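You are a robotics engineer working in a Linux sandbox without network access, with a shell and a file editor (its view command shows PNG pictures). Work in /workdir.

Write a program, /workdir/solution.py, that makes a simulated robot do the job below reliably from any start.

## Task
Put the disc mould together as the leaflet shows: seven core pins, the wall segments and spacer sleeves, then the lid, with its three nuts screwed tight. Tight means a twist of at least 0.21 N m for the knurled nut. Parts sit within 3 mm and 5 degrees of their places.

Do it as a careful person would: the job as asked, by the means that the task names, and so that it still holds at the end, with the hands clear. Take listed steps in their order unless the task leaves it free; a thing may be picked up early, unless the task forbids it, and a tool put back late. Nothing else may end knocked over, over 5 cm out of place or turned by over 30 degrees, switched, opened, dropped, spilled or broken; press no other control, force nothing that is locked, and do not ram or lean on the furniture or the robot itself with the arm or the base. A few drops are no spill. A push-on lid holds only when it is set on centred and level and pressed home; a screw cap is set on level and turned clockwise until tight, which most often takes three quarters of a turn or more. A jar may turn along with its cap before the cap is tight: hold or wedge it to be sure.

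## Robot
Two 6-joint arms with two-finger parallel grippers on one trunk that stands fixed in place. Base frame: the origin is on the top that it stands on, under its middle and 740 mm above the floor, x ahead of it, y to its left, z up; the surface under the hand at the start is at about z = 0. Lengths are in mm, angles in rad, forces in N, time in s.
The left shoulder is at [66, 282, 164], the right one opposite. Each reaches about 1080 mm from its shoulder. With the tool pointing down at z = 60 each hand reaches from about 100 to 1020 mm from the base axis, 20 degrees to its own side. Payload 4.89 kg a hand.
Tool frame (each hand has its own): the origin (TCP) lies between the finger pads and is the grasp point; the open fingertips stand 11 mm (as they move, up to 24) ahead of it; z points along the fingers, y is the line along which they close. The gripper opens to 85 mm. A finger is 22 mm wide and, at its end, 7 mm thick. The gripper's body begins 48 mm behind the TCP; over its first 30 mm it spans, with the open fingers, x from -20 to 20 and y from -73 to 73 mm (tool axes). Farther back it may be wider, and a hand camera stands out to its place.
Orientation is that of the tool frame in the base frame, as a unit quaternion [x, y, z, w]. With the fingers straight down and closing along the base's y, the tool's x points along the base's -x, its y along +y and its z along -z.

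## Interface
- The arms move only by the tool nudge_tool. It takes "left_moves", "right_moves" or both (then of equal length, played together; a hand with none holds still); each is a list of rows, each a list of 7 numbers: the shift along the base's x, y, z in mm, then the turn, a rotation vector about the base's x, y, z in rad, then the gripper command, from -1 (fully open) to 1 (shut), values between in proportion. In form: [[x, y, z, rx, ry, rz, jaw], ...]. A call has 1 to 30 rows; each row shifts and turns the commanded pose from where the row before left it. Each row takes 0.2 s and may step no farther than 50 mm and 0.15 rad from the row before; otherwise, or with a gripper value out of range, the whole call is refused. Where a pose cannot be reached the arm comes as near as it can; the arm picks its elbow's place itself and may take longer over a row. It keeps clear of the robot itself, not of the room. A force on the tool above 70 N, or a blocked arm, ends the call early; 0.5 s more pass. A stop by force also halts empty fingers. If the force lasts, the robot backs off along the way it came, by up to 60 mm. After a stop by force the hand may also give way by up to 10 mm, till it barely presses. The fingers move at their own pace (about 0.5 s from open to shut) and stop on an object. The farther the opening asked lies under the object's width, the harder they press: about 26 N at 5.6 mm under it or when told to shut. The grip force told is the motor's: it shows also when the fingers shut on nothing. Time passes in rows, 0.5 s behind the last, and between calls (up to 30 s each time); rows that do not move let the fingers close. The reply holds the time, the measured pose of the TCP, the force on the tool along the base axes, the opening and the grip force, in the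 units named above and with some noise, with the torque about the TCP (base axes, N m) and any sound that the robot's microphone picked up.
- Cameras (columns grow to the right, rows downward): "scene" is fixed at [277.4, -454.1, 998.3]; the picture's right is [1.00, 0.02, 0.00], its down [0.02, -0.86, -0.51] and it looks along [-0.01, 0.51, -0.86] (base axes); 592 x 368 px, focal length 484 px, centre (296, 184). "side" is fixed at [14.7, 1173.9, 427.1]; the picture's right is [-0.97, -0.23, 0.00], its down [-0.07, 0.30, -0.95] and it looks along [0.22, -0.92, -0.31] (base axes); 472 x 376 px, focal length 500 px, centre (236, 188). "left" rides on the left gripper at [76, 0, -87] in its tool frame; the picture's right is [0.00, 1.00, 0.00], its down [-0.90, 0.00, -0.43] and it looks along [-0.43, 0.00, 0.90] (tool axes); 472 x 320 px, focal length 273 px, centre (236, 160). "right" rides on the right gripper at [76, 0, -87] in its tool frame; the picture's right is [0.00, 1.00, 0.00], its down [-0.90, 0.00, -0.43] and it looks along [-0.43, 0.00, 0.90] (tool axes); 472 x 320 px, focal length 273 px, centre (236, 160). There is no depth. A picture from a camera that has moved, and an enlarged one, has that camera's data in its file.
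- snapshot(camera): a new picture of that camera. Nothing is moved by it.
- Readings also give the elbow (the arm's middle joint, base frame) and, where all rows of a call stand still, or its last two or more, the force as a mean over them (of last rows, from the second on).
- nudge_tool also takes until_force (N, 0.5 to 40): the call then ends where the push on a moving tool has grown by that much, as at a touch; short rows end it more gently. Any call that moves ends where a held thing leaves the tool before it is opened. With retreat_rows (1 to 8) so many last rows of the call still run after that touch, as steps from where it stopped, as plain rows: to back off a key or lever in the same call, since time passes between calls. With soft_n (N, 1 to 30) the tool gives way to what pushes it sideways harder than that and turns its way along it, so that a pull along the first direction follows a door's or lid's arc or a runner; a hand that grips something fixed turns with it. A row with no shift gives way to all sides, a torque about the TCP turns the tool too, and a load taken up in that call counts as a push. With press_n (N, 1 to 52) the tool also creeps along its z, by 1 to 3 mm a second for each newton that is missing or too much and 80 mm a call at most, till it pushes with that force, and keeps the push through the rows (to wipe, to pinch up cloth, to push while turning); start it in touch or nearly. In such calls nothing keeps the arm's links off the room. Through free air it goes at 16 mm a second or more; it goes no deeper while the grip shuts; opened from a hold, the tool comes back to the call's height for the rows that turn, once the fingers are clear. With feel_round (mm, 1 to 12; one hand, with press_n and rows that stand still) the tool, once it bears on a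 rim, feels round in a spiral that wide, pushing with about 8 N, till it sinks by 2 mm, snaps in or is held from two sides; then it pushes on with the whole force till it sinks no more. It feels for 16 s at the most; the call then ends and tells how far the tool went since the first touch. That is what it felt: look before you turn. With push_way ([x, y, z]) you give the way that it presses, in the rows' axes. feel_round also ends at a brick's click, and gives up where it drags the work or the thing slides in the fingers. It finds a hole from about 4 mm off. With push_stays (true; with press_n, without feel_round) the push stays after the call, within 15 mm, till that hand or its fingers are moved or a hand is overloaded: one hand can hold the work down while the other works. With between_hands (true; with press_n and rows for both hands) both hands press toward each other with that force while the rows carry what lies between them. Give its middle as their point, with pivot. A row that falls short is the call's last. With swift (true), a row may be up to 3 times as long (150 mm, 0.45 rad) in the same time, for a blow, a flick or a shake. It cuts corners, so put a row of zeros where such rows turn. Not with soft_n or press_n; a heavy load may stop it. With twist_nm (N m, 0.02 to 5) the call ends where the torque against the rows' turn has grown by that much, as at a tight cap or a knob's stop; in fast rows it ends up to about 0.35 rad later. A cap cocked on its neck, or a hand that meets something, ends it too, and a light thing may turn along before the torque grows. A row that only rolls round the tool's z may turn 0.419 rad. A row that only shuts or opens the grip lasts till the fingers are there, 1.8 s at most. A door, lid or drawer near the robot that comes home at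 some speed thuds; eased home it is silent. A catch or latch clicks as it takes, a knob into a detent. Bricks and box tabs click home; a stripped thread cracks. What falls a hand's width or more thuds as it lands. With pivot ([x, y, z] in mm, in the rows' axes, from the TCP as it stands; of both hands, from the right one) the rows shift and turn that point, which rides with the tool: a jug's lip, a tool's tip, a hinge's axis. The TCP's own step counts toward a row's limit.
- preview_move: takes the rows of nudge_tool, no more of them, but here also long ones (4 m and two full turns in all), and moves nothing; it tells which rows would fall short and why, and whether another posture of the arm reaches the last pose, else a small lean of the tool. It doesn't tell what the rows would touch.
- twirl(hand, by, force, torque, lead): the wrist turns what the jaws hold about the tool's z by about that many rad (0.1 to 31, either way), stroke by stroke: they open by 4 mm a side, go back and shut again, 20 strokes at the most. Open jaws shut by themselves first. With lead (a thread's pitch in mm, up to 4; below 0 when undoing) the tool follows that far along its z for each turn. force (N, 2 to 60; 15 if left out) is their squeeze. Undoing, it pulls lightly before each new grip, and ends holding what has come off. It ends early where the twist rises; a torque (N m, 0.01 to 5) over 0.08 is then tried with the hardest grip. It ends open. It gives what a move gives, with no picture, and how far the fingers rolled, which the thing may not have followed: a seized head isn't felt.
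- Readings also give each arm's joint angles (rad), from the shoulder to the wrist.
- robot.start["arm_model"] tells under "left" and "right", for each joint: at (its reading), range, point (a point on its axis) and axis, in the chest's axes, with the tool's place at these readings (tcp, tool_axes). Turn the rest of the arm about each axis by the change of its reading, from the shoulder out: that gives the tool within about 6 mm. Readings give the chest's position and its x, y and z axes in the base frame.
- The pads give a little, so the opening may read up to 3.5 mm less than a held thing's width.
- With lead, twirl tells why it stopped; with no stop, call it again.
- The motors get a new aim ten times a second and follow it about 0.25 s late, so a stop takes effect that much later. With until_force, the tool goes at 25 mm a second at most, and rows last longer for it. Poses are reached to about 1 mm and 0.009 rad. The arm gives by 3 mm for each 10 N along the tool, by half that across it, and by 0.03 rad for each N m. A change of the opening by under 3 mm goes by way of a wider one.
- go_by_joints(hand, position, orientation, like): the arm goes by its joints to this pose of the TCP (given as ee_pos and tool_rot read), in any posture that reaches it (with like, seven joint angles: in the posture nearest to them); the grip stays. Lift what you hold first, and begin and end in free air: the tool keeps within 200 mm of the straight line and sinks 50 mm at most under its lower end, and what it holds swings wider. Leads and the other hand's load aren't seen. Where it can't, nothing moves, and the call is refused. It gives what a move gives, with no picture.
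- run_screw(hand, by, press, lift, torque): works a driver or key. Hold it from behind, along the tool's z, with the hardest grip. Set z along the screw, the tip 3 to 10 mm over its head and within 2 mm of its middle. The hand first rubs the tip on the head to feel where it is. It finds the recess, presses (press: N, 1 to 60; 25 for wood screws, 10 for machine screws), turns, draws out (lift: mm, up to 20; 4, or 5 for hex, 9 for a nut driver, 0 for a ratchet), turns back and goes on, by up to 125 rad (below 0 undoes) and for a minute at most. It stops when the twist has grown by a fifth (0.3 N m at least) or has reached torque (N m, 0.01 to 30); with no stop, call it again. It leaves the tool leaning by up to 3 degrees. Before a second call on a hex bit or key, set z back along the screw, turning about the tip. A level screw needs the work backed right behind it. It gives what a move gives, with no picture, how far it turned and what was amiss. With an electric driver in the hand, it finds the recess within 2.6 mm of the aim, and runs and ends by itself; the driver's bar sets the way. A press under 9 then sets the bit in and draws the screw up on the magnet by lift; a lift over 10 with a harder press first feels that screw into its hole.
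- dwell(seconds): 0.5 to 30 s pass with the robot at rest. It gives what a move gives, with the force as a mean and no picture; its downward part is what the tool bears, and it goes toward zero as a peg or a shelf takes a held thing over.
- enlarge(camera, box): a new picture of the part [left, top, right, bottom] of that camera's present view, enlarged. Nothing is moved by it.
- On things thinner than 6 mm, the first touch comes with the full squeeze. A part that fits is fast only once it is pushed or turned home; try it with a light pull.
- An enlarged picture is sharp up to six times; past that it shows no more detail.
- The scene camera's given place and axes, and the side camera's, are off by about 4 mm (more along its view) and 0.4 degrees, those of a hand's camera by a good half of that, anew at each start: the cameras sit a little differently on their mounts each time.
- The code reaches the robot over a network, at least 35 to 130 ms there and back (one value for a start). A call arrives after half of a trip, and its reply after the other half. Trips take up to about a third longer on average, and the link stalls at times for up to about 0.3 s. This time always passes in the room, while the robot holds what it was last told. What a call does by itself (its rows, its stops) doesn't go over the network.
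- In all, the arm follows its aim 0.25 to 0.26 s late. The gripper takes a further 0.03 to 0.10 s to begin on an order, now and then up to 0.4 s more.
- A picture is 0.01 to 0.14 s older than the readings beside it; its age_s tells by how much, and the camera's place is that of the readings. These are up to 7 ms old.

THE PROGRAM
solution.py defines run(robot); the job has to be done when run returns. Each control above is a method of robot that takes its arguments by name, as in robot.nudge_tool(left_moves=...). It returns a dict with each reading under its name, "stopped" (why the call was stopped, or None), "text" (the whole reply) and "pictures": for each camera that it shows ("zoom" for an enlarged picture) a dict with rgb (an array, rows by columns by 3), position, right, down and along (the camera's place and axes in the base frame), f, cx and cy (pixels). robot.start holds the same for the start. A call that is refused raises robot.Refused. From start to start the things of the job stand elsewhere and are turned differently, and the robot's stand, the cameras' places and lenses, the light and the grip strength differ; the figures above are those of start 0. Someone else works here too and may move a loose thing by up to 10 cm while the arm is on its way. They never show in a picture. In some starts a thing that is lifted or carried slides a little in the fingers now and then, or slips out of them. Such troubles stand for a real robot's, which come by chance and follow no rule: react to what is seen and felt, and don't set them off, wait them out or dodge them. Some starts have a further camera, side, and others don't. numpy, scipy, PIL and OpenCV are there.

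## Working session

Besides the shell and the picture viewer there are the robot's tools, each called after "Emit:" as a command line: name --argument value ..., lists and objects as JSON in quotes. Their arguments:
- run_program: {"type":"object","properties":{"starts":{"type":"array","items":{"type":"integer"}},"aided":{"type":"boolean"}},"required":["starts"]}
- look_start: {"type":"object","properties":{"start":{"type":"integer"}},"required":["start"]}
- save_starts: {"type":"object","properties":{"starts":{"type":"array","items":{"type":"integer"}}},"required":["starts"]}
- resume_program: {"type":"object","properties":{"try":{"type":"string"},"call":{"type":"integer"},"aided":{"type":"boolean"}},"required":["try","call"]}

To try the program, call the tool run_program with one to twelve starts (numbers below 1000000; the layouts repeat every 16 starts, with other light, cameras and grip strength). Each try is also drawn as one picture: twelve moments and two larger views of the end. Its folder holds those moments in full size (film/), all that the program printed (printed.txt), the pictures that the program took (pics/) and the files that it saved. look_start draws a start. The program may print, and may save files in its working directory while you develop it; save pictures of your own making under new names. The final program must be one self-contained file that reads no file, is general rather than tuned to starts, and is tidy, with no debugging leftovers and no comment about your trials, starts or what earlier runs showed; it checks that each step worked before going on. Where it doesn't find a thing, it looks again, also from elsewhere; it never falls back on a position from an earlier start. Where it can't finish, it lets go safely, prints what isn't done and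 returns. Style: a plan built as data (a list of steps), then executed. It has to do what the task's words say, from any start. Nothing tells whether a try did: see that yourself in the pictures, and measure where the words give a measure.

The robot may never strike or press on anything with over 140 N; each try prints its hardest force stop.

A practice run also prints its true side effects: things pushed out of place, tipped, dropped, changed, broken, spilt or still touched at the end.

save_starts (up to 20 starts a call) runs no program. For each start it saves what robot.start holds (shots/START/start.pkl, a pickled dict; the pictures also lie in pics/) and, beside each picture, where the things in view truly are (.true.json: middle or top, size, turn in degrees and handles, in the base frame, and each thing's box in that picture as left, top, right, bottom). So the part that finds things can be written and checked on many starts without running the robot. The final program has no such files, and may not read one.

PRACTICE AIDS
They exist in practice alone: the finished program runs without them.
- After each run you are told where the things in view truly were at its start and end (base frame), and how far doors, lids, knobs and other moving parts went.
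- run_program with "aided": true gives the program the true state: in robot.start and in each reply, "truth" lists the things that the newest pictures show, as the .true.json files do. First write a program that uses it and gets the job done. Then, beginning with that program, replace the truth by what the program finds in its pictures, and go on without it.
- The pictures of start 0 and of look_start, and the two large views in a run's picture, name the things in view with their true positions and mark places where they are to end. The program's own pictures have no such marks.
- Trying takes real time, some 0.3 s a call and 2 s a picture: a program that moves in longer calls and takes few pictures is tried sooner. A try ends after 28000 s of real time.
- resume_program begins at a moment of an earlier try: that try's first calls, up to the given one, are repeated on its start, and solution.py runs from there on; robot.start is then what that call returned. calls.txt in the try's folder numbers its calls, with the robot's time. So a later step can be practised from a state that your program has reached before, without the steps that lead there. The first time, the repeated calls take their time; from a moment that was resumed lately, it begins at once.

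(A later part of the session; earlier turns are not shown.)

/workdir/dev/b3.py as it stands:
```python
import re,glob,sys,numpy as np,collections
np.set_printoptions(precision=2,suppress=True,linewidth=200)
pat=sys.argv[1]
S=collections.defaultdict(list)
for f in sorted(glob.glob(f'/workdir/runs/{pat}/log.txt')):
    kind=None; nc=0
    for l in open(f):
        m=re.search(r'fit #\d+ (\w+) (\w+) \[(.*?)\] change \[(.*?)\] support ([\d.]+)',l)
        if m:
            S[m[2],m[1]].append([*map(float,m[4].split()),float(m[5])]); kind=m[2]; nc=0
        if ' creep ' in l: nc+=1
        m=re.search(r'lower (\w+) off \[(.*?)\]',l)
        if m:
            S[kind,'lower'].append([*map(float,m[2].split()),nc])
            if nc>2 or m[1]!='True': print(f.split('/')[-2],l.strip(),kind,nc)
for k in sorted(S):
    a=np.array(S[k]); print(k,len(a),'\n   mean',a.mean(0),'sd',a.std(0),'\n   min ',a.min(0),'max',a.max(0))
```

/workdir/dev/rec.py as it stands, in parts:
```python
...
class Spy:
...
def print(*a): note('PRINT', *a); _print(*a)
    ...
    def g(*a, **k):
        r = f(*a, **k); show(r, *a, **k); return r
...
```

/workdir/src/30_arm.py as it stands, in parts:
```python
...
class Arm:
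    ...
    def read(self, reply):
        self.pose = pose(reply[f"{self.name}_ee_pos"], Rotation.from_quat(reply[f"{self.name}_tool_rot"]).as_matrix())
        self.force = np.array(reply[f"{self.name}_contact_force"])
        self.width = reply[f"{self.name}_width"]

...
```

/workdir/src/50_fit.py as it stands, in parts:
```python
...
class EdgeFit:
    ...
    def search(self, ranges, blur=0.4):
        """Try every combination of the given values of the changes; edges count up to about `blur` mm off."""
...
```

```bash
cd /workdir && python dev/b3.py '015*' | cut -c1-200; grep -h -E "FREE|LEADS|no pick" runs/015*/log.txt | cut -c1-200; cat dev/d5.py
```

```text
015_start32 218.8   94 lower True off [ 0.5   0.11  0.68  0.08 -0.36  0.28] pin 4
015_start32 250.9  114 lower True off [-0.31  0.19  0.32 -0.29  0.06 -0.01] pin 4
015_start32 282.5  134 lower True off [-0.2  -0.39  0.25 -0.03  0.01  0.02] pin 4
015_start32 314.8  154 lower True off [ 0.26  0.21  0.59  0.03  0.03 -0.2 ] pin 4
015_start32 347.3  174 lower True off [ 0.34 -0.39  0.3  -0.35  0.03 -0.22] pin 4
015_start32 376.8  194 lower True off [ 0.64 -0.46  0.54 -0.06 -0.07  0.06] pin 4
015_start32 407.8  214 lower True off [-0.05  0.02  0.26  0.47 -0.08  0.02] pin 4
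015_start32 443.4  234 lower True off [ 0.33  0.06  2.98 -0.07  0.11 -0.04] segment 4
015_start32 475.3  254 lower True off [ 0.34 -0.26  0.39  0.17 -0.11  0.19] segment 4
015_start32 508.1  274 lower True off [-0.65 -0.08 -0.7   0.5  -0.17 -0.25] segment 4
015_start32 538.7  294 lower True off [-0.44  0.76 -0.19  0.14 -0.07 -0.  ] sleeve 4
015_start32 567.7  314 lower True off [ 0.67 -0.78 -0.29  0.01  0.11 -0.11] sleeve 4
015_start32 597.8  334 lower True off [-0.14 -0.07 -0.26 -0.03  0.33 -0.05] sleeve 4
015_start32 641.3  357 lower True off [ 0.84  0.03 -0.15 -0.02  0.05  0.01] lid 4
015_start32 669.9  377 lower True off [-0.83 -0.06 -1.58  0.22  0.07  0.29] nut 4
015_start32 887.2  414 lower True off [ 0.06  0.22 -1.29  0.08 -0.2   0.38] nut 4
015_start32 1490.4  464 lower True off [-0.48 -0.58 -1.4   0.03 -0.06  0.37] nut 4
015_start33 209.9   93 lower True off [ 0.02 -0.01  0.49  0.21 -0.12 -0.12] pin 4
015_start33 260.6  118 lower True off [ 0.01  0.16  0.64  0.07 -0.18 -0.02] pin 4
015_start33 289.7  138 lower True off [ 0.02 -0.33  0.44  0.15  0.36  0.15] pin 4
015_start33 318.7  158 lower True off [ 0.16 -0.22  0.79 -0.12  0.09 -0.07] pin 4
015_start33 350.7  178 lower True off [ 0.27 -0.03  0.61  0.03  0.05  0.15] pin 4
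015_start33 383.0  198 lower True off [-0.22 -0.11  0.2   0.13  0.03  0.03] pin 4
015_start33 426.8  221 lower True off [-0.22  0.02 -2.01 -0.03 -0.07 -0.11] pin 4
015_start33 461.4  241 lower True off [-0.1  -0.59  0.08 -0.26  0.24  0.09] segment 4
015_start33 568.3  292 lower True off [ 0.28  0.39  0.53  0.08 -0.04 -0.16] segment 4
015_start33 617.8  317 lower True off [-0.3  -0.93 -0.25  0.14  0.   -0.14] segment 4
015_start33 646.7  337 lower True off [ 0.55  0.35  0.18  0.21  0.03 -0.01] sleeve 4
015_start33 678.3  357 lower True off [-0.41 -0.46 -0.32  0.05 -0.04  0.1 ] sleeve 4
015_start33 708.9  377 lower True off [-0.33 -0.39  0.76  0.1  -0.04  0.18] sleeve 4
015_start33 739.2  397 lower True off [ 0.06 -0.51 -0.16  0.07  0.11  0.13] lid 4
015_start33 767.4  417 lower True off [-0.08 -0.   -1.89 -0.41 -0.03  0.02] nut 4
015_start33 965.2  449 lower True off [-0.27 -0.7  -1.33  0.01 -0.19 -0.31] nut 4
015_start33 1155.1  481 lower True off [ 0.55 -0.29 -0.64  0.05 -0.02 -0.21] nut 4
015_start34 215.1   93 lower True off [ 0.32 -0.32  0.14 -0.13  0.17  0.13] pin 4
015_start34 246.8  113 lower True off [-0.01  0.18  0.87  0.36  0.13  0.08] pin 4
015_start34 278.5  133 lower True off [ 0.02  0.31  0.5   0.    0.3  -0.09] pin 4
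015_start34 310.8  153 lower True off [ 0.39 -0.28  0.37 -0.09 -0.37 -0.23] pin 4
015_start34 341.3  173 lower True off [ 0.08 -0.24  0.59  0.08  0.14 -0.06] pin 4
015_start34 372.7  193 lower True off [-0.05 -0.25  1.03 -0.07 -0.15 -0.07] pin 4
015_start34 406.4  213 lower True off [-0.12  0.11  0.8   0.08 -0.18 -0.11] pin 4
015_start34 436.6  233 lower True off [-0.41  0.4   0.37 -0.23  0.33 -0.28] segment 4
015_start34 467.7  253 lower True off [-0.17  0.84  0.74  0.26  0.11 -0.04] segment 4
015_start34 502.5  273 lower True off [-0.42 -0.26  0.18  0.1   0.17 -0.16] segment 4
015_start34 534.9  293 lower True off [-0.34  0.4  -0.34  0.1   0.21  0.02] sleeve 4
015_start34 571.6  314 lower True off [ 0.69  0.76  0.06  0.05 -0.2  -0.06] sleeve 4
015_start34 627.8  340 lower True off [ 0.01  0.01 -1.34  0.1   0.36 -0.07] sleeve 4
015_start34 660.4  360 lower True off [-0.04 -0.07 -0.63  0.1  -0.27  0.02] lid 4
015_start34 687.0  380 lower True off [-0.33  0.82 -2.08  0.04 -0.04 -0.06] nut 4
015_start34 1027.7  449 lower True off [0.37 0.34 1.75 0.68 0.21 0.1 ] nut 4
015_start34 1334.2  484 lower True off [ 0.59 -0.83 -1.19  0.14  0.04  0.18] nut 4
015_start35 211.3   93 lower True off [ 0.16  0.12  0.41 -0.05 -0.21  0.12] pin 4
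015_start35 239.9  113 lower True off [-0.07 -0.07  0.42 -0.13  0.23 -0.13] pin 4
015_start35 271.1  133 lower True off [ 0.37 -0.36  1.2   0.13 -0.21  0.04] pin 4
015_start35 322.6  158 lower True off [ 0.24  0.09  0.86 -0.02 -0.02 -0.08] pin 4
015_start35 352.1  178 lower True off [-0.03  0.23  1.03  0.15 -0.44  0.02] pin 4
015_start35 380.9  198 lower True off [ 0.15  0.51  0.43  0.1  -0.14 -0.12] pin 4
015_start35 530.9  259 lower True off [ 0.42  0.05 -0.31  0.07  0.2  -0.01] pin 4
015_start35 561.1  279 lower True off [ 0.51 -2.08  4.23 -0.26  0.27 -0.15] segment 4
015_start35 591.9  299 lower True off [-0.41  0.79  0.07  0.43 -0.01 -0.16] segment 4
015_start35 640.9  323 lower True off [-0.27 -0.41  0.14  0.02 -0.01 -0.04] segment 4
015_start35 669.9  343 lower True off [-0.17 -0.53  0.56  0.03  0.13  0.34] sleeve 4
015_start35 699.8  363 lower True off [ 0.57 -0.17  0.47 -0.29 -0.1  -0.32] sleeve 4
015_start35 752.7  388 lower True off [-0.39 -0.41  0.04 -0.13  0.35  0.01] sleeve 4
015_start35 807.6  413 lower True off [-0.38 -0.08 -0.68  0.08  0.21 -0.08] lid 4
015_start35 832.1  433 lower True off [-0.52  0.08 -1.35  0.15 -0.05 -0.38] nut 4
015_start35 1022.7  465 lower True off [-0.39 -0.26 -2.03 -0.09  0.06 -0.13] nut 4
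015_start35 1212.0  497 lower True off [-0.17  0.53 -1.51 -0.18 -0.23  0.05] nut 4
015_start37 210.2   93 lower True off [ 0.34 -0.31  0.22 -0.22  0.04 -0.04] pin 4
015_start37 239.3  113 lower True off [ 0.33 -0.34  0.1  -0.09  0.18 -0.12] pin 4
015_start37 269.1  133 lower True off [ 0.04 -0.22  0.32  0.22 -0.13  0.18] pin 4
015_start37 298.5  153 lower True off [ 0.08  0.37  0.86  0.21 -0.12 -0.2 ] pin 4
015_start37 330.4  173 lower True off [ 0.16  0.31  0.14 -0.04  0.03  0.14] pin 4
015_start37 381.2  198 lower True off [ 0.18  0.02  0.81  0.01 -0.15 -0.15] pin 4
015_start37 409.4  218 lower True off [-0.57  0.43  0.74 -0.08  0.14  0.27] pin 4
015_start37 495.4  258 lower True off [-0.93  0.24 -1.11  0.24 -0.82 -2.13] segment 4
015_start37 527.0  278 lower True off [-0.55 -0.09  0.26 -0.17  0.03  0.14] segment 4
015_start37 567.3  300 lower True off [-0.07 -2.48  1.6   1.08  0.15  1.76] segment 4
015_start37 595.0  320 lower True off [-0.65 -0.73  0.5   0.38  0.06 -0.13] sleeve 4
015_start37 642.2  341 lower True off [-0.44 -0.94 -0.52  0.25 -0.02 -0.25] sleeve 4
015_start37 689.5  365 lower True off [-0.08 -1.04 -0.87  0.59 -0.01  0.14] sleeve 4
015_start37 720.9  385 lower True off [-0.49  0.05 -0.76 -0.21  0.18  0.2 ] lid 4
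015_start37 745.8  405 lower True off [-0.21  0.47 -1.48 -0.22 -0.13  0.24] nut 4
015_start37 934.4  437 lower True off [ 0.13 -0.88 -1.14  0.05 -0.32 -0.07] nut 4
015_start37 1127.3  470 lower True off [ 0.71  0.11 -2.05  0.12  0.43 -0.03] nut 4
015_start39 215.1   93 lower True off [ 0.29  0.61  0.63  0.08  0.15 -0.06] pin 4
015_start39 246.7  113 lower True off [-0.1   0.5   0.51  0.07 -0.1  -0.09] pin 4
015_start39 279.1  133 lower True off [ 0.42 -0.13  1.24 -0.28  0.09  0.14] pin 4
015_start39 311.6  153 lower True off [ 0.76  0.15 -0.33 -0.22  0.09 -0.37] pin 4
015_start39 343.2  173 lower True off [-0.2   0.06 -0.23 -0.13  0.02 -0.21] pin 4
015_start39 373.7  193 lower True off [-0.3  -0.44  0.13 -0.28  0.08  0.06] pin 4
015_start39 407.0  213 lower True off [-0.13  0.05  0.43 -0.18  0.05 -0.03] pin 4
015_start39 440.0  233 lower True off [-0.02  0.81 -0.49 -0.07  0.04 -0.01] segment 4
015_start39 475.0  253 lower True off [ 0.37  0.52  2.27  0.06 -0.32 -0.1 ] segment 4
015_start39 511.3  274 lower True off [ 0.06  0.14 -0.69 -0.09 -0.05  0.05] segment 4
015_start39 542.7  294 lower True off [ 0.5  -0.04  0.41 -0.12 -0.07 -0.22] sleeve 4
015_start39 573.3  314 lower True off [-0.4   0.35 -0.09 -0.11  0.41 -0.15] sleeve 4
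015_start39 603.9  334 lower True off [ 0.64  0.04 -0.44 -0.23 -0.26  0.07] sleeve 4
015_start39 648.7  357 lower True off [-0.34 -1.18 -0.57 -0.   -0.14 -0.03] lid 4
015_start39 676.3  377 lower True off [-0.08 -0.25 -1.53  0.19  0.05 -0.11] nut 4
015_start39 887.6  414 lower True off [-0.04  0.17  1.62 -0.11  0.04  0.14] nut 4
015_start39 1079.2  446 lower True off [ 0.3   0.23 -1.   -0.34  0.09  0.12] nut 4
015_start41 228.7   98 lower True off [ 0.43 -0.29  0.25  0.11 -0.03 -0.07] pin 4
015_start41 261.9  118 lower True off [ 0.34  0.26  0.49 -0.14  0.04 -0.05] pin 4
015_start41 293.9  138 lower True off [ 0.32  0.25 -0.13  0.01  0.05 -0.34] pin 4
015_start41 435.1  195 lower True off [ 0.29  0.57  0.14  0.13 -0.4   0.14] pin 4
015_start41 465.8  215 lower True off [ 0.05  0.14  0.48  0.16 -0.17  0.48] pin 4
015_start41 493.6  235 lower True off [ 0.19 -0.28  0.78 -0.24 -0.16  0.14] pin 4
015_start41 520.9  255 lower True off [-0.2  -0.44  1.17 -0.54 -0.09  0.05] pin 4
015_start41 552.6  275 lower True off [ 0.38  0.12 -0.68 -0.17  0.05 -0.05] segment 4
015_start41 581.4  295 lower True off [ 0.21  0.15  0.37 -0.25  0.03 -0.11] segment 4
015_start41 615.4  316 lower True off [-0.24 -0.12 -0.66 -0.06  0.28  0.33] segment 4
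015_start41 847.8  436 lower True off [-0.11  0.38 -0.7   0.04 -0.14  0.14] sleeve 4
015_start41 1198.2  585 lower True off [-0.02  0.33 -0.09 -0.04 -0.02  0.01] sleeve 4
015_start41 1338.4  658 lower True off [-0.01  0.43 -0.19  0.19 -0.09  0.03] sleeve 4
015_start41 1366.8  678 lower True off [ 0.5   0.04 -0.38  0.32 -0.16  0.08] lid 4
015_start41 1391.7  698 lower True off [-0.13 -0.06 -1.36 -0.06 -0.01  0.09] nut 4
015_start41 1580.9  730 lower True off [-0.04 -0.17  0.85 -0.12 -0.13 -0.19] nut 4
015_start41 1794.1  767 lower True off [-0.61 -1.07 -1.07 -0.25  0.05  0.04] nut 4
015_start42 218.0   93 lower True off [-0.02  0.14  0.13 -0.17  0.14 -0.14] pin 4
015_start42 248.1  113 lower True off [-0.1  -0.08  0.44  0.17 -0.05  0.04] pin 4
015_start42 278.8  133 lower True off [ 0.28  0.26  0.95 -0.22 -0.31  0.35] pin 4
015_start42 309.5  153 lower True off [ 0.19 -0.34  0.66 -0.07  0.09 -0.03] pin 4
015_start42 343.2  173 lower True off [-0.06  0.16  0.58  0.29 -0.22 -0.17] pin 4
015_start42 395.2  198 lower True off [ 0.57  0.91  0.7  -0.   -0.19  0.13] pin 4
015_start42 424.4  218 lower True off [-0.38  0.26 -0.35  0.01  0.1  -0.22] pin 4
015_start42 455.5  238 lower True off [ 0.69  0.39 -0.64 -0.24 -0.12 -0.2 ] segment 4
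015_start42 538.8  283 lower True off [ 0.15  0.6   0.03  0.27 -0.2   0.04] segment 4
015_start42 601.5  324 lower True off [ 0.15  0.62  0.2  -0.11  0.16 -0.01] segment 4
015_start42 630.8  344 lower True off [ 0.12  0.79 -0.44  0.39 -0.13 -0.21] sleeve 4
015_start42 690.6  370 lower True off [ 2.95 -1.72 -0.72 -0.4  -0.52  0.09] sleeve 4
015_start42 734.7  395 lower True off [-1.61  1.61 -0.4  -0.1   0.35 -0.53] sleeve 4
015_start42 765.3  415 lower True off [ 0.26 -0.46 -0.57 -0.05  0.03 -0.12] lid 4
015_start42 796.8  436 lower True off [-1.67 -2.04 -1.5  -0.27 -0.13  0.02] nut 4
015_start42 1010.1  472 lower True off [ 0.54  0.13 -1.17 -0.04 -0.2  -0.01] nut 4
015_start42 1202.3  504 lower True off [-0.28  0.5  -1.15  0.22  0.16 -0.1 ] nut 4
015_start43 221.5   94 lower True off [-0.07 -0.28  1.02 -0.15  0.02 -0.28] pin 4
015_start43 254.1  114 lower True off [ 0.15 -0.14  0.73  0.32  0.22  0.03] pin 4
015_start43 308.7  139 lower True off [ 0.4  -0.01  0.8   0.07 -0.24  0.05] pin 4
015_start43 340.2  159 lower True off [ 0.18  0.26  0.52  0.36  0.17 -0.16] pin 4
015_start43 522.1  232 lower True off [-0.17 -0.6   5.24 -0.31  0.26  0.06] pin 4
015_start43 555.2  252 lower True off [-0.17  0.33  0.29  0.49  0.31 -0.07] pin 4
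015_start43 584.1  272 lower True off [ 0.1   0.55  0.74  0.05 -0.13 -0.24] pin 4
015_start43 614.5  292 lower True off [ 0.28  0.72 -0.22 -0.13 -0.42  0.12] segment 4
015_start43 648.2  312 lower True off [-0.52  0.6   1.76 -0.12  0.03 -0.37] segment 4
015_start43 677.2  332 lower True off [ 0.1  -0.24  4.12  0.09  0.22  0.3 ] segment 4
015_start43 709.2  352 lower True off [-0.22  0.   -0.28 -0.14 -0.27  0.03] sleeve 4
015_start43 739.2  372 lower True off [ 0.68 -0.26  0.45  0.07  0.13  0.38] sleeve 4
015_start43 769.5  392 lower True off [-0.12 -0.32 -0.19  0.13 -0.15  0.05] sleeve 4
015_start43 800.0  412 lower True off [ 0.85  0.11 -0.46  0.23 -0.09  0.17] lid 4
015_start43 828.2  432 lower True off [-0.38 -0.37 -0.22 -0.06 -0.05 -0.24] nut 4
015_start43 1020.1  464 lower True off [ 0.39  0.48 -1.88 -0.09 -0.02  0.21] nut 4
015_start43 1216.2  496 lower True off [-0.05  0.08 -1.28 -0.1  -0.03  0.14] nut 4
015_start44 217.8   93 lower True off [ 0.47 -0.17  0.32 -0.33  0.2   0.18] pin 4
015_start44 250.7  114 lower True off [ 0.42 -0.33 -0.3  -0.01 -0.54 -0.28] pin 4
015_start44 281.8  134 lower True off [ 0.16  0.08 -0.06  0.09 -0.06 -0.24] pin 4
015_start44 313.9  154 lower True off [ 0.05 -0.16  0.42  0.37 -0.04  0.08] pin 4
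015_start44 345.7  174 lower True off [-0.15  0.43  0.52 -0.1  -0.35 -0.45] pin 4
015_start44 376.1  194 lower True off [-0.15  0.01  0.69 -0.14  0.1   0.07] pin 4
015_start44 406.7  214 lower True off [-0.03  0.14 -0.13 -0.39 -0.33  0.08] pin 4
015_start44 439.2  234 lower True off [ 0.01  0.17  0.36 -0.18 -0.03 -0.13] segment 4
015_start44 473.4  254 lower True off [ 0.13  0.97  0.13  0.15 -0.26 -0.2 ] segment 4
015_start44 506.7  274 lower True off [-0.18  0.14  0.56 -0.15 -0.05 -0.13] segment 4
015_start44 535.3  294 lower True off [-0.07 -0.41 -0.36  0.17  0.07 -0.11] sleeve 4
015_start44 564.9  314 lower True off [-0.11  0.4  -0.56 -0.09  0.04  0.05] sleeve 4
015_start44 594.6  334 lower True off [-0.56  0.1  -0.2  -0.01  0.09  0.11] sleeve 4
015_start44 638.6  357 lower True off [ 0.63  0.05 -0.42 -0.19 -0.15  0.09] lid 4
015_start44 690.3  382 lower True off [-0.2   0.06 -0.65  0.06 -0.14  0.07] nut 4
015_start44 909.6  414 lower True off [-0.61 -0.79 -1.37  0.33  0.4   0.01] nut 4
015_start44 1136.1  451 lower True off [-0.91 -0.76 -1.41 -0.3   0.22  0.43] nut 4
015_start46 210.8   93 lower True off [-0.2   0.07  0.01 -0.07  0.02  0.14] pin 4
015_start46 240.6  113 lower True off [ 0.04  0.23  0.31 -0.15 -0.06  0.31] pin 4
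015_start46 271.5  133 lower True off [-0.51 -0.31  0.06 -0.09 -0.41  0.09] pin 4
015_start46 303.2  153 lower True off [-0.13 -0.04  0.03 -0.06  0.14 -0.01] pin 4
015_start46 334.1  173 lower True off [-0.01  0.05 -0.03  0.29 -0.17  0.36] pin 4
015_start46 364.7  193 lower True off [-0.27  0.46  0.1   0.07  0.03  0.21] pin 4
015_start46 394.0  213 lower True off [-0.25  0.45  0.31  0.15 -0.15  0.08] pin 4
015_start46 423.4  233 lower True off [ 0.21  0.55 -0.6   0.21  0.01 -0.22] segment 4
015_start46 459.4  254 lower True off [ 0.25  0.28 -0.72 -0.19 -0.08 -0.  ] segment 4
015_start46 496.5  275 lower True off [ 0.69 -0.69 -0.13 -0.1   0.02 -0.12] segment 4
015_start46 622.4  329 lower True off [ 0.24 -0.69 -0.86  0.19 -0.14  0.27] sleeve 4
015_start46 654.8  349 lower True off [ 0.96  0.5  -0.65  0.05 -0.21 -0.29] sleeve 4
015_start46 685.6  369 lower True off [-0.37  0.86  0.04  0.01 -0.11  0.16] sleeve 4
015_start46 726.7  392 lower True off [-0.05  0.72 -0.48 -0.11  0.03  0.04] lid 4
015_start46 773.0  416 lower True off [ 0.34 -0.18 -1.64 -0.11  0.17 -0.06] nut 4
015_start46 963.6  448 lower True off [ 0.35 -0.39 -1.4  -0.59 -0.2   0.01] nut 4
015_start46 1171.5  484 lower True off [-0.51 -0.16 -2.25  0.03 -0.09 -0.36] nut 4
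015_start47 215.3   93 lower True off [ 0.04  0.32 -0.17  0.1   0.31 -0.29] pin 4
015_start47 244.1  113 lower True off [0.28 0.13 1.53 0.04 0.16 0.2 ] pin 4
015_start47 273.5  133 lower True off [ 0.02  0.22  0.62 -0.1  -0.07 -0.33] pin 4
015_start47 304.0  153 lower True off [ 0.07  0.69  0.48  0.07 -0.26 -0.07] pin 4
015_start47 337.0  173 lower True off [ 0.15 -0.07  0.8   0.32  0.15 -0.15] pin 4
015_start47 388.6  198 lower True off [-0.29  0.62  0.16  0.04  0.14 -0.11] pin 4
015_start47 417.3  218 lower True off [-0.18  0.24  0.2   0.02 -0.19 -0.33] pin 4
015_start47 449.4  238 lower True off [-0.37 -0.05 -1.08  0.41  0.13  0.04] segment 4
015_start47 521.6  279 lower True off [0.1  0.11 0.79 0.05 0.18 0.01] segment 4
015_start47 555.7  302 lower True off [-0.01 -0.3  -0.35 -0.05 -0.23  0.23] segment 4
015_start47 881.3  455 lower True off [ 0.08  0.86 -0.37  0.   -0.19  0.03] sleeve 4
015_start47 939.7  481 lower True off [ 1.9  -1.14 -0.61  0.31  0.57 -0.1 ] sleeve 4
015_start47 978.6  504 lower True off [ 0.58  0.34  0.02 -0.05 -0.1   0.01] sleeve 4
015_start47 1020.4  527 lower True off [ 0.37 -0.69 -0.91 -0.06 -0.09 -0.12] lid 4
015_start47 1048.8  548 lower True off [ 0.57 -2.09 -2.57  0.15  0.31  0.02] nut 4
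015_start47 1238.0  580 lower True off [ 1.76  0.38 -1.74  0.29 -0.36 -0.02] nut 4
015_start47 1454.0  617 lower True off [-0.36 -0.18 -0.93  0.12  0.06  0.11] nut 4
('lid', 'fit_resting') 12 
   mean [0.32 0.93 0.   0.   0.   0.09 0.71] sd [1.   0.78 0.   0.   0.   0.78 0.11] 
   min  [-1.66 -0.22  0.    0.    0.   -1.4   0.49] max [2.2  2.52 0.   0.   0.   1.11 0.88]
('lid', 'height_over') 12 
   mean [ 0.15 -0.11 -0.11  0.01 -0.05 -0.16  0.86] sd [0.47 0.41 0.22 0.15 0.17 0.37 0.02] 
   min  [-0.55 -0.92 -0.49 -0.22 -0.26 -0.93  0.81] max [1.04 0.6  0.29 0.31 0.4  0.25 0.9 ]
('lid', 'lower') 12 
   mean [ 0.18 -0.17 -0.51  0.01 -0.02  0.03  4.  ] sd [0.45 0.46 0.21 0.15 0.14 0.1  0.  ] 
   min  [-0.49 -1.18 -0.91 -0.21 -0.27 -0.12  4.  ] max [ 0.85  0.72 -0.15  0.32  0.21  0.2   4.  ]
('lid', 'measure_in_hand') 12 
   mean [ 0.15  0.03  0.5  -0.01  0.01 -0.16  0.76] sd [0.27 0.27 0.35 0.35 0.17 0.38 0.05] 
   min  [-0.22 -0.35  0.07 -0.55 -0.3  -1.12  0.66] max [0.85 0.7  1.31 0.63 0.32 0.2  0.87]
('nut', 'fit_resting') 37 
   mean [-0.6   0.42  0.    0.    0.    0.    0.83] sd [1.21 1.47 0.   0.   0.   0.   0.03] 
   min  [-4.26 -2.26  0.    0.    0.    0.    0.75] max [1.63 4.01 0.   0.   0.   0.   0.88]
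('nut', 'height_over') 74 
   mean [-0.1  -0.08 -0.98  0.    0.    0.    0.87] sd [0.36 0.55 1.25 0.   0.   0.   0.04] 
   min  [-1.97 -2.36 -6.38  0.    0.    0.    0.6 ] max [1.21 0.95 2.83 0.   0.   0.   0.92]
('nut', 'lower') 36 
   mean [-0.07 -0.21 -1.19 -0.01 -0.01  0.02  4.  ] sd [0.58 0.63 0.91 0.23 0.18 0.19 0.  ] 
   min  [-1.67 -2.09 -2.57 -0.59 -0.36 -0.38  4.  ] max [1.76 0.82 1.75 0.68 0.43 0.43 4.  ]
('nut', 'measure_in_hand') 36 
   mean [-0.05 -0.12  0.26 -0.03  0.53  0.    0.87] sd [0.2  0.23 0.46 0.08 0.34 0.   0.03] 
   min  [-0.45 -0.58 -0.98 -0.21  0.04  0.    0.82] max [0.42 0.49 1.32 0.12 1.48 0.   0.92]
('pin', 'fit_resting') 88 
   mean [-0.11 -0.01  0.    0.    0.    0.02  0.84] sd [1.01 1.12 0.   0.   0.   0.16 0.05] 
   min  [-2.89 -2.61  0.    0.    0.    0.    0.49] max [2.2  2.1  0.   0.   0.   1.47 0.9 ]
('pin', 'height_over') 84 
   mean [ 0.04  0.14 -0.24  0.    0.    0.    0.83] sd [0.17 0.21 1.38 0.   0.   0.   0.03] 
   min  [-0.29 -0.49 -4.75  0.    0.   -0.    0.71] max [ 0.73  0.83  2.4   0.    0.   -0.    0.88]
('pin', 'lower') 84 
   mean [ 0.07  0.05  0.47  0.   -0.03 -0.02  4.  ] sd [0.26 0.31 0.7  0.19 0.19 0.18 0.  ] 
   min  [-0.57 -0.6  -2.01 -0.54 -0.54 -0.45  4.  ] max [0.76 0.91 5.24 0.49 0.36 0.48 4.  ]
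('pin', 'measure_in_hand') 84 
   mean [-0.02 -0.05 -0.31 -0.01 -0.27  0.    0.84] sd [0.21 0.22 0.59 0.24 0.2  0.   0.04] 
   min  [-0.31 -0.76 -1.09 -0.61 -0.92 -0.    0.75] max [ 1.18  0.52  2.89  0.57  0.21 -0.    0.9 ]
('segment', 'fit_resting') 42 
   mean [ 0.29 -0.45  0.    0.    0.   -0.31  0.89] sd [1.11 1.74 0.   0.   0.   1.21 0.08] 
   min  [-2.01 -5.44 -0.    0.    0.   -3.99  0.69] max [ 2.41  4.98 -0.    0.    0.    2.94  0.99]
('segment', 'height_over') 36 
   mean [ 0.02 -0.06  0.02  0.02 -0.01  0.09  0.89] sd [0.35 0.46 0.97 0.39 0.2  0.45 0.06] 
   min  [-1.01 -1.37 -1.91 -0.59 -0.62 -0.83  0.71] max [0.87 0.59 2.81 1.32 0.49 1.12 0.98]
('segment', 'lower') 36 
   mean [-0.01  0.03  0.38  0.04 -0.01 -0.05  4.  ] sd [0.37 0.72 1.27 0.27 0.22 0.49 0.  ] 
   min  [-0.93 -2.48 -1.11 -0.26 -0.82 -2.13  4.  ] max [0.69 0.97 4.23 1.08 0.33 1.76 4.  ]
('segment', 'measure_in_hand') 36 
   mean [ 0.13  0.    0.33  0.01  0.15 -0.06  0.79] sd [0.45 0.48 0.79 0.19 1.64 0.57 0.08] 
   min  [-1.2  -0.99 -1.19 -0.44 -3.89 -1.15  0.58] max [1.   0.85 2.32 0.6  5.74 1.3  0.93]
('sleeve', 'fit_resting') 49 
   mean [-0.17 -0.53  0.    0.    0.   -0.01  0.91] sd [1.25 1.37 0.   0.   0.   0.06 0.03] 
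   min  [-2.97 -4.53  0.    0.    0.   -0.28  0.8 ] max [2.84 1.94 0.   0.   0.   0.1  0.98]
('sleeve', 'height_over') 37 
   mean [0.04 0.09 0.66 0.   0.   0.   0.88] sd [0.56 0.7  1.44 0.   0.   0.   0.11] 
   min  [-1.4  -1.96 -1.55  0.    0.    0.    0.27] max [2.1  2.3  5.69 0.   0.   0.   0.98]
('sleeve', 'lower') 36 
   mean [ 0.12 -0.02 -0.22  0.05  0.01 -0.01  4.  ] sd [0.76 0.67 0.45 0.19 0.22 0.18 0.  ] 
   min  [-1.61 -1.72 -1.34 -0.4  -0.52 -0.53  4.  ] max [2.95 1.61 0.76 0.59 0.57 0.38 4.  ]
('sleeve', 'measure_in_hand') 36 
   mean [-0.07 -0.05  0.21 -0.06  0.27  0.    0.79] sd [0.14 0.24 0.37 0.21 0.42 0.   0.13] 
   min  [-0.29 -0.51 -0.43 -0.46 -0.82 -0.    0.59] max [ 0.43  0.52  1.44  0.39  1.   -0.    0.98]
 958.0  422 LEADS #70 nut 3 near [218.29 244.4    8.  ] [[294.0, 282.0, 21.0], [-27.0, 384.0, 75.0], [-54.0, 390.0, 30.0]]
 980.4  432 FREE #73 nut 3 at [294. 282.  21.] support 0.84 [292.37 286.41   8.  ] tilt 0.0 truth [195.0, 39.0, 8.0] t0
 428.4  223 LEADS #40 pin 2 near [ 207.5 -412.6   32. ] [[222.0, -444.0, 18.0], [201.0, -405.0, 69.0], [138.0, -462.0, 42.0]]
 458.6  233 FREE #42 pin 2 at [ 222. -444.   18.] support 0.26 [ 237.78 -412.05   33.02] tilt 56.4 truth [206.0, -414.0, 32.0] t0
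 487.0  242 FREE #45 pin 2 at [ 207.5 -412.6   32. ] support 0.76 [ 205.92 -413.35   31.52] tilt 0.0 truth [206.0, -414.0, 32.0] t0
 354.2  168 LEADS #32 pin 3 near [ 254.8 -500.2   32. ] [[255.0, -501.0, 57.0], [321.0, -477.0, 9.0], [291.0, -390.0, 66.0]]
 380.8  178 FREE #35 pin 3 at [ 255. -501.   57.] support 0.73 [ 256.   -500.45   31.18] tilt 0.0 truth [256.0, -501.0, 32.0] t0
 655.9  343 LEADS #60 sleeve 3 near [ 492.5 -199.7   18. ] [[528.0, -210.0, 9.0], [501.0, -216.0, 45.0], [549.0, -243.0, 69.0]]
 679.0  353 FREE #63 sleeve 3 at [ 528. -210.    9.] support 0.72 [ 535.05 -209.51   10.  ] tilt 90.0 truth [535.0, -210.0, 9.0] t90
 679.0  353 no pick sleeve [ 535.05 -209.51   10.  ]
 679.0  353 no pick sleeve [ 535.05 -209.51   10.  ]
 783.5  408 LEADS #69 sleeve 3 near [ 520.4 -252.    18. ] [[564.0, -426.0, 24.0], [597.0, -447.0, 9.0], [435.0, -69.0, 9.0]]
 807.1  418 FREE #72 sleeve 3 at [ 564. -426.   24.] support 0.93 [ 564.39 -425.19   18.  ] tilt 0.0 truth [564.0, -426.0, 18.0] t180
 894.5  464 LEADS #79 sleeve 3 near [ 342.2 -515.4   18. ] [[291.0, -420.0, 9.0], [294.0, -390.0, 78.0], [285.0, -486.0, 60.0]]
 921.4  476 FREE #82 sleeve 3 at [ 291. -420.    9.] support 0.34 [ 287.53 -427.76   16.76] tilt 64.57 truth [288.0, -425.0, 9.0] t90
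 962.4  487 FREE #85 sleeve 3 at [ 294. -390.   78.] support 0.26 [ 289.96 -414.2    68.11] tilt 90.0 truth [288.0, -425.0, 9.0] t90
1003.8  499 FREE #88 sleeve 3 at [ 285. -486.   60.] support 0.27 [ 286.43 -464.72   55.39] tilt 90.0 truth [288.0, -425.0, 9.0] t90
1042.9  509 FREE #91 sleeve 3 at [ 342.2 -515.4   18. ] support 0.14 [ 322.79 -495.19   33.83] tilt 90.0 truth [288.0, -425.0, 9.0] t90
1160.9  566 LEADS #107 sleeve 16 near [ 342.2 -515.4   18. ] [[291.0, -417.0, 9.0], [789.0, -492.0, 12.0], [795.0, -609.0, 9.0]]
1217.0  597 LEADS #113 sleeve 3 near [ 323.65 -297.1    14.  ] [[291.0, -426.0, 9.0], [270.0, -399.0, 48.0], [330.0, -342.0, 84.0]]
1243.0  609 FREE #116 sleeve 3 at [ 291. -426.    9.] support 0.75 [ 288.69 -424.56   10.  ] tilt 90.0 truth [288.0, -425.0, 9.0] t90
1243.0  609 no pick sleeve [ 288.69 -424.56   10.  ]
1243.0  609 no pick sleeve [ 288.69 -424.56   10.  ]
 389.7  184 LEADS #35 pin 3 near [ 240.3 -110.8   32. ] [[183.0, -153.0, 9.0], [171.0, -105.0, 75.0], [36.0, 51.0, 81.0]]
 415.4  194 FREE #38 pin 3 at [ 183. -153.    9.] support 0.51 [ 181.46 -154.14    6.  ] tilt 90.0 truth [181.0, -154.0, 6.0] t90
 541.7  301 LEADS #53 sleeve 3 near [146.3  98.4  18. ] [[105.0, 33.0, 9.0], [69.0, -12.0, 63.0], [42.0, 39.0, 12.0]]
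 571.3  312 FREE #56 sleeve 3 at [105.  33.   9.] support 0.91 [106.85  34.74  18.  ] tilt 0.0 truth [107.0, 34.0, 18.0] t0
 607.4  331 LEADS #58 sleeve 3 near [ 490.8 -284.2   18. ] [[483.0, -282.0, 9.0], [510.0, -240.0, 75.0], [684.0, -261.0, 72.0]]
 632.1  341 FREE #61 sleeve 3 at [ 483. -282.    9.] support 0.72 [ 482.03 -283.14   10.  ] tilt 90.0 truth [481.0, -283.0, 9.0] t90
 696.2  365 LEADS #65 sleeve 3 near [ 524.6 -366.7   10. ] [[423.0, -303.0, 9.0], [549.0, -624.0, 87.0], [717.0, -261.0, 54.0]]
 720.6  375 FREE #68 sleeve 3 at [ 423. -303.    9.] support 0.8 [ 423.44 -304.53   10.  ] tilt 90.0 truth [423.0, -305.0, 9.0] t90
 793.5  412 LEADS #73 sleeve 3 near [ 541.  -378.4   18. ] [[549.0, -360.0, 9.0], [558.0, -633.0, 84.0], [720.0, -270.0, 54.0]]
 815.9  422 FREE #76 sleeve 3 at [ 549. -360.    9.] support 0.77 [ 545.72 -362.32   10.  ] tilt 90.0 truth [545.0, -362.0, 9.0] t90
# offline: can fallen parts be taken and stood up?
import os; os.chdir('/workdir')
from a5 import *
rng=np.random.default_rng(int(sys.argv[1]))
for s in map(int,sys.argv[2:]):
  for kind,tilt in (('nut',180),('pin',90)):
    room=world(s); f=Fake(s); L,R=Arm(f,'left',room),Arm(f,'right',room); L.other,R.other=R,L
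    part=room.all(kind)[rng.integers(len(room.all(kind)))]; c0=part.middle
    for _ in range(200):
        c=c0+np.r_[rng.normal(size=2)*(30 if tilt!=40 else 0),0]; h=rng.uniform(0,6.28); c[2]=middle_height(kind,tilt*DEG)
        if kind=='pin' and room.all('rack')[0].distance(np.r_[c[:2],10])<-3: c[2]=26 if tilt==90 else 38
        T=settled(kind,lying_pose(kind,c,h,tilt*DEG))
        if room.without(part,*(room.all('rack') if tilt==40 else [])).gaps(apply_to_spheres(T,BULK[kind])).min()>-(1.2): break
    part.pose=T; t0=time.time(); out=f'{s} {kind} t{tilt} {c.round()}'
    for move in range(3):
        for k,goals in enumerate(resting_places((L,R) if part.middle[1]>0 else (R,L),room.without(part),kind)):
            g=next(plan_grasps((L,R),R,room,part,goals),None)
            if g: break
        if not g: out+=' NONE'; break
        c,goal=best_goal(g,room.without(part),goals)
        lean=lambda T: np.arcsin(-T[2,0])/DEG
        out+=f' | set{k} {g.arm.name[0]} w{g.width:.0f} {lean(g.tool(part.pose)):.0f}>{lean(g.tool(goal)):.0f} c{g.cost:.1f} at{goal[:2,3].round()}'
        part.pose=settled(kind,goal)
        if not part.fallen: break
    print(out,f'{time.time()-t0:.0f}s',flush=True)
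```

```bash
cd /workdir && sed -i 's/if nc>2 or m\[1\]/if nc>4 or m[1]/' dev/b3.py; python - <<'E'
import glob,re
for f in sorted(glob.glob('runs/015*/log.txt')):
    for l in open(f):
        m=re.search(r'fit #\d+ height_over (\w+) \[(.*?)\] change \[(.*?)\] support ([\d.]+)',l)
        if m:
            c=[float(x) for x in m[3].split()]
            if abs(c[2])>2.7 or float(m[4])<0.65: print(f[9:16],l.strip()[:190])
E
cd dev; (OMP_NUM_THREADS=1 timeout 500 python d5.py 1 0 1 2 3 5 7 > /tmp/o0 2>&1 & OMP_NUM_THREADS=1 timeout 500 python d5.py 2 9 10 11 12 14 15 > /tmp/o1 2>&1; wait); cat /tmp/o0 /tmp/o1 | cut -c1-220
```

```text
start33 429.6  224 fit #40 height_over pin [362.7  -68.61   1.22] change [ 0.73  0.29 -2.78  0.    0.    0.  ] support 0.79 truth [363.0, -69.0, 31.0] t0
start34 1030.6  452 fit #76 height_over nut [323.   198.63  61.64] change [ 0.35 -0.21 -2.86  0.    0.   -0.  ] support 0.85 truth [493.0, 100.0, 64.0] t0
start37 570.0  303 fit #53 height_over segment [379.37   0.77  16.81] change [-0.21 -1.37  2.81 -0.32  0.12 -0.07] support 0.89 truth [349.0, -56.0, 32.0] t0
start37 937.1  440 fit #73 height_over nut [323.98  98.62  61.7 ] change [-0.04  0.19 -2.8   0.    0.    0.  ] support 0.87 truth [493.0, 0.0, 64.0] t0
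start41 1583.6  733 fit #132 height_over nut [ 324.11 -101.71   61.35] change [ 0.1  -0.33 -3.15  0.    0.    0.  ] support 0.86 truth [323.0, -102.0, 72.0] t0
start42 398.0  201 fit #37 height_over pin [381.14 -38.21  -0.18] change [ 0.06  0.41 -4.18  0.    0.   -0.  ] support 0.79 truth [380.0, -38.0, 31.0] t0
start42 693.5  373 fit #63 height_over sleeve [321.06  96.08  19.69] change [ 0.1   0.04  5.69  0.    0.   -0.  ] support 0.27 truth [323.0, 98.0, 32.0] t0
start42 699.0  376 fit #64 height_over sleeve [323.35  96.13  16.71] change [ 1.22 -1.96  2.71  0.    0.   -0.  ] support 0.91 truth [323.0, 98.0, 32.0] t0
start42 965.6  451 fit #75 height_over nut [492.93   0.81  56.82] change [-0.51 -2.36  0.82  0.    0.   -0.  ] support 0.6 truth [493.0, 0.0, 64.0] t0
start43 524.9  235 fit #42 height_over pin [ 347.53 -118.62   -0.75] change [ 0.18  0.42 -4.75  0.    0.   -0.  ] support 0.76 truth [347.0, -119.0, 31.0] t0
start46 1174.6  487 fit #81 height_over nut [324.05  52.16  58.12] change [-0.14 -0.24 -6.38  0.    0.    0.  ] support 0.87 truth [324.0, 52.0, 72.0] t0
start47 942.5  484 fit #83 height_over sleeve [323.89  97.35  16.94] change [ 2.1   0.23  2.94  0.    0.   -0.  ] support 0.84
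start47 1407.1  595 fit #99 height_over nut [322.66  97.03  58.83] change [ 0.46  0.95  2.83  0.    0.   -0.  ] support 0.85 truth [323.0, 98.0, 64.0] t0
0 nut t180 [385. 619.   8.] | set2 l w30 30>-60 c3.4 at[504. 687.] | set0 l w30 30>-60 c3.1 at[500. 680.] 7s
0 pin t90 [ 250. -114.   26.] | set0 r w12 30>-60 c4.3 at[ 520. -280.] 3s
1 nut t180 [174. 136.   8.] | set2 r w30 -45>45 c2.8 at[513. 396.] | set2 l w16 -0>-30 c1.9 at[524. 393.] | set0 l w30 30>-60 c3.2 at[520. 400.] 17s
1 pin t90 [ 205. -472.   26.] | set0 r w12 -45>45 c3.4 at[ 540. -540.] 1s
2 nut t180 [138. 189.   8.] | set3 r w30 30>-60 c2.7 at[ 560. -388.] | set0 r w30 30>-60 c2.4 at[ 560. -380.] 34s
2 pin t90 [242. -80.  26.] | set0 r w12 30>-60 c2.3 at[ 560. -380.] 6s
3 nut t180 [147.  82.   8.] | set2 r w30 -45>45 c2.8 at[496. 453.] | set0 l w30 -60>30 c3.3 at[500. 460.] 9s
3 pin t90 [ 210. -296.   26.] | set2 r w12 -15>-15 c5.3 at[ 533. -380.] | set0 r w12 -45>45 c2.9 at[ 560. -380.] 13s
5 nut t180 [213.  34.   8.] | set2 l w30 30>-60 c3.4 at[560. 428.] | set2 l w16 -0>-0 c1.9 at[560. 428.] | set2 l w16 -0>-0 c1.9 at[560. 428.] 21s
5 pin t90 [ 263. -253.   26.] | set2 r w54 -15>-45 c3.1 at[ 563. -286.] | set0 r w12 30>-60 c2.5 at[ 540. -300.] 18s
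7 nut t180 [236. 215.   8.] | set3 r w30 30>-60 c2.6 at[ 564. -367.] | set0 r w30 30>-60 c2.4 at[ 560. -360.] 22s
7 pin t90 [ 206. -268.    6.] | set0 l w12 -45>45 c3.4 at[ 560. -360.] 2s
9 nut t180 [477. -23.   8.] | set2 r w30 30>-60 c2.6 at[ 580. -648.] | set0 r w30 30>-60 c2.4 at[ 580. -640.] 8s
9 pin t90 [ 271. -594.   26.] | set0 r w12 -45>45 c4.1 at[ 580. -640.] 1s
10 nut t180 [138. 119.   8.] | set2 r w30 -45>45 c2.8 at[556. 453.] | set0 l w30 -45>45 c3.3 at[560. 460.] 11s
10 pin t90 [ 267. -406.   26.] | set2 r w54 -15>15 c2.2 at[ 540. -313.] | set0 r w12 30>-60 c2.6 at[ 540. -340.] 15s
11 nut t180 [173. -37.   8.] | set2 r w30 30>-60 c2.6 at[ 544. -587.] | set0 r w30 30>-60 c2.3 at[ 540. -580.] 6s
11 pin t90 [ 250. -374.   26.] | set2 r w54 -15>15 c2.5 at[ 554. -557.] | set0 r w12 30>-60 c2.6 at[ 540. -580.] 13s
12 nut t180 [148. 573.   8.] | set2 l w30 30>-60 c3.6 at[600. 628.] | set0 l w30 30>-60 c3.2 at[600. 620.] 4s
12 pin t90 [ 223. -167.    6.] NONE 24s
14 nut t180 [181. 259.   8.] | set2 l w30 30>-60 c3.6 at[544. 607.] | set0 l w30 30>-60 c3.1 at[540. 600.] 7s
14 pin t90 [ 250. -153.   26.] | set0 r w12 30>-60 c3.7 at[ 520. -320.] 1s
15 nut t180 [137.  55.   8.] | set2 r w30 30>-60 c2.9 at[307. 256.] | set0 r w30 30>-60 c3.7 at[300. 260.] 6s
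15 pin t90 [ 217. -441.    6.] | set2 l w12 -30>-30 c5.6 at[ 480. -453.] | set0 r w12 30>-60 c2.6 at[ 480. -480.] 10s
```

```bash
cd /workdir && python - <<'E'
import glob,re
for f in sorted(glob.glob('runs/01[2456]*/log.txt')):
    L=open(f).read().split('\n'); g=None
    for i,l in enumerate(L):
        if ' grip 0 ' in l: g=(float(l.split()[0]),int(l.split()[1]))
        if 'slipped out' in l:
            p=[x for x in L[max(0,i-5):i] if 'STOP' in x]
            row=re.search(r'row (\d+)',p[-1])[1] if p and 'row' in p[-1] else '-'
            print(f[5:16],f'{float(l.split()[0])-g[0]:.1f}s',int(l.split()[1])-g[1],'calls row',row,l.split('PRINT')[1][:50])
E
```

```text
012_start17 16.4s 10 calls row -  put nut 2 on: a nut slipped out of the right hand
012_start19 16.9s 12 calls row 10  fit sleeve 1: a sleeve slipped out of the right h
012_start20 124.9s 70 calls row -  fit pin 1: a pin slipped out of the right hand
012_start20 124.7s 70 calls row -  fit pin 4: a pin slipped out of the right hand
012_start25 15.1s 12 calls row 10  fit segment 1: a segment slipped out of the right
012_start28 20.7s 13 calls row 8  fit segment 2: a segment slipped out of the right
014_start2/ 1.6s 2 calls row -  drop nut: a nut slipped out of the left hand
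014_start9/ 2.1s 2 calls row 5  drop pin: a pin slipped out of the left hand
014_start9/ 2.2s 2 calls row 5  drop pin: a pin slipped out of the right hand
014_start9/ 1.7s 2 calls row -  drop sleeve: a sleeve slipped out of the right ha
014_start9/ 4.8s 4 calls row 10  drop sleeve: a sleeve slipped out of the right ha
014_start9/ 2.1s 2 calls row 5  drop nut: a nut slipped out of the right hand
015_start35 2.1s 2 calls row 5  fit pin 7: a pin slipped out of the left hand
015_start41 1.7s 2 calls row -  fit pin 4: a pin slipped out of the right hand
015_start41 5.1s 4 calls row -  fit sleeve 1: a sleeve slipped out of the right h
015_start41 4.6s 4 calls row 11  fit sleeve 1: a sleeve slipped out of the right h
015_start41 10.1s 5 calls row 14  fit sleeve 2: a sleeve slipped out of the right h
015_start42 1.7s 2 calls row -  fit segment 3: a segment slipped out of the right
015_start43 10.2s 5 calls row 15  fit pin 5: a pin slipped out of the left hand
015_start46 5.9s 4 calls row 12  fit sleeve 1: a sleeve slipped out of the right h
015_start47 6.2s 4 calls row 16  fit segment 2: a segment slipped out of the left 
015_start47 1.7s 2 calls row -  fit sleeve 1: a sleeve slipped out of the left ha
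015_start47 6.3s 4 calls row 18  fit sleeve 1: a sleeve slipped out of the right h
015_start47 1.7s 2 calls row -  fit sleeve 1: a sleeve slipped out of the right h
016_start32 4.3s 4 calls row 7  fit sleeve: a sleeve slipped out of the right han
```

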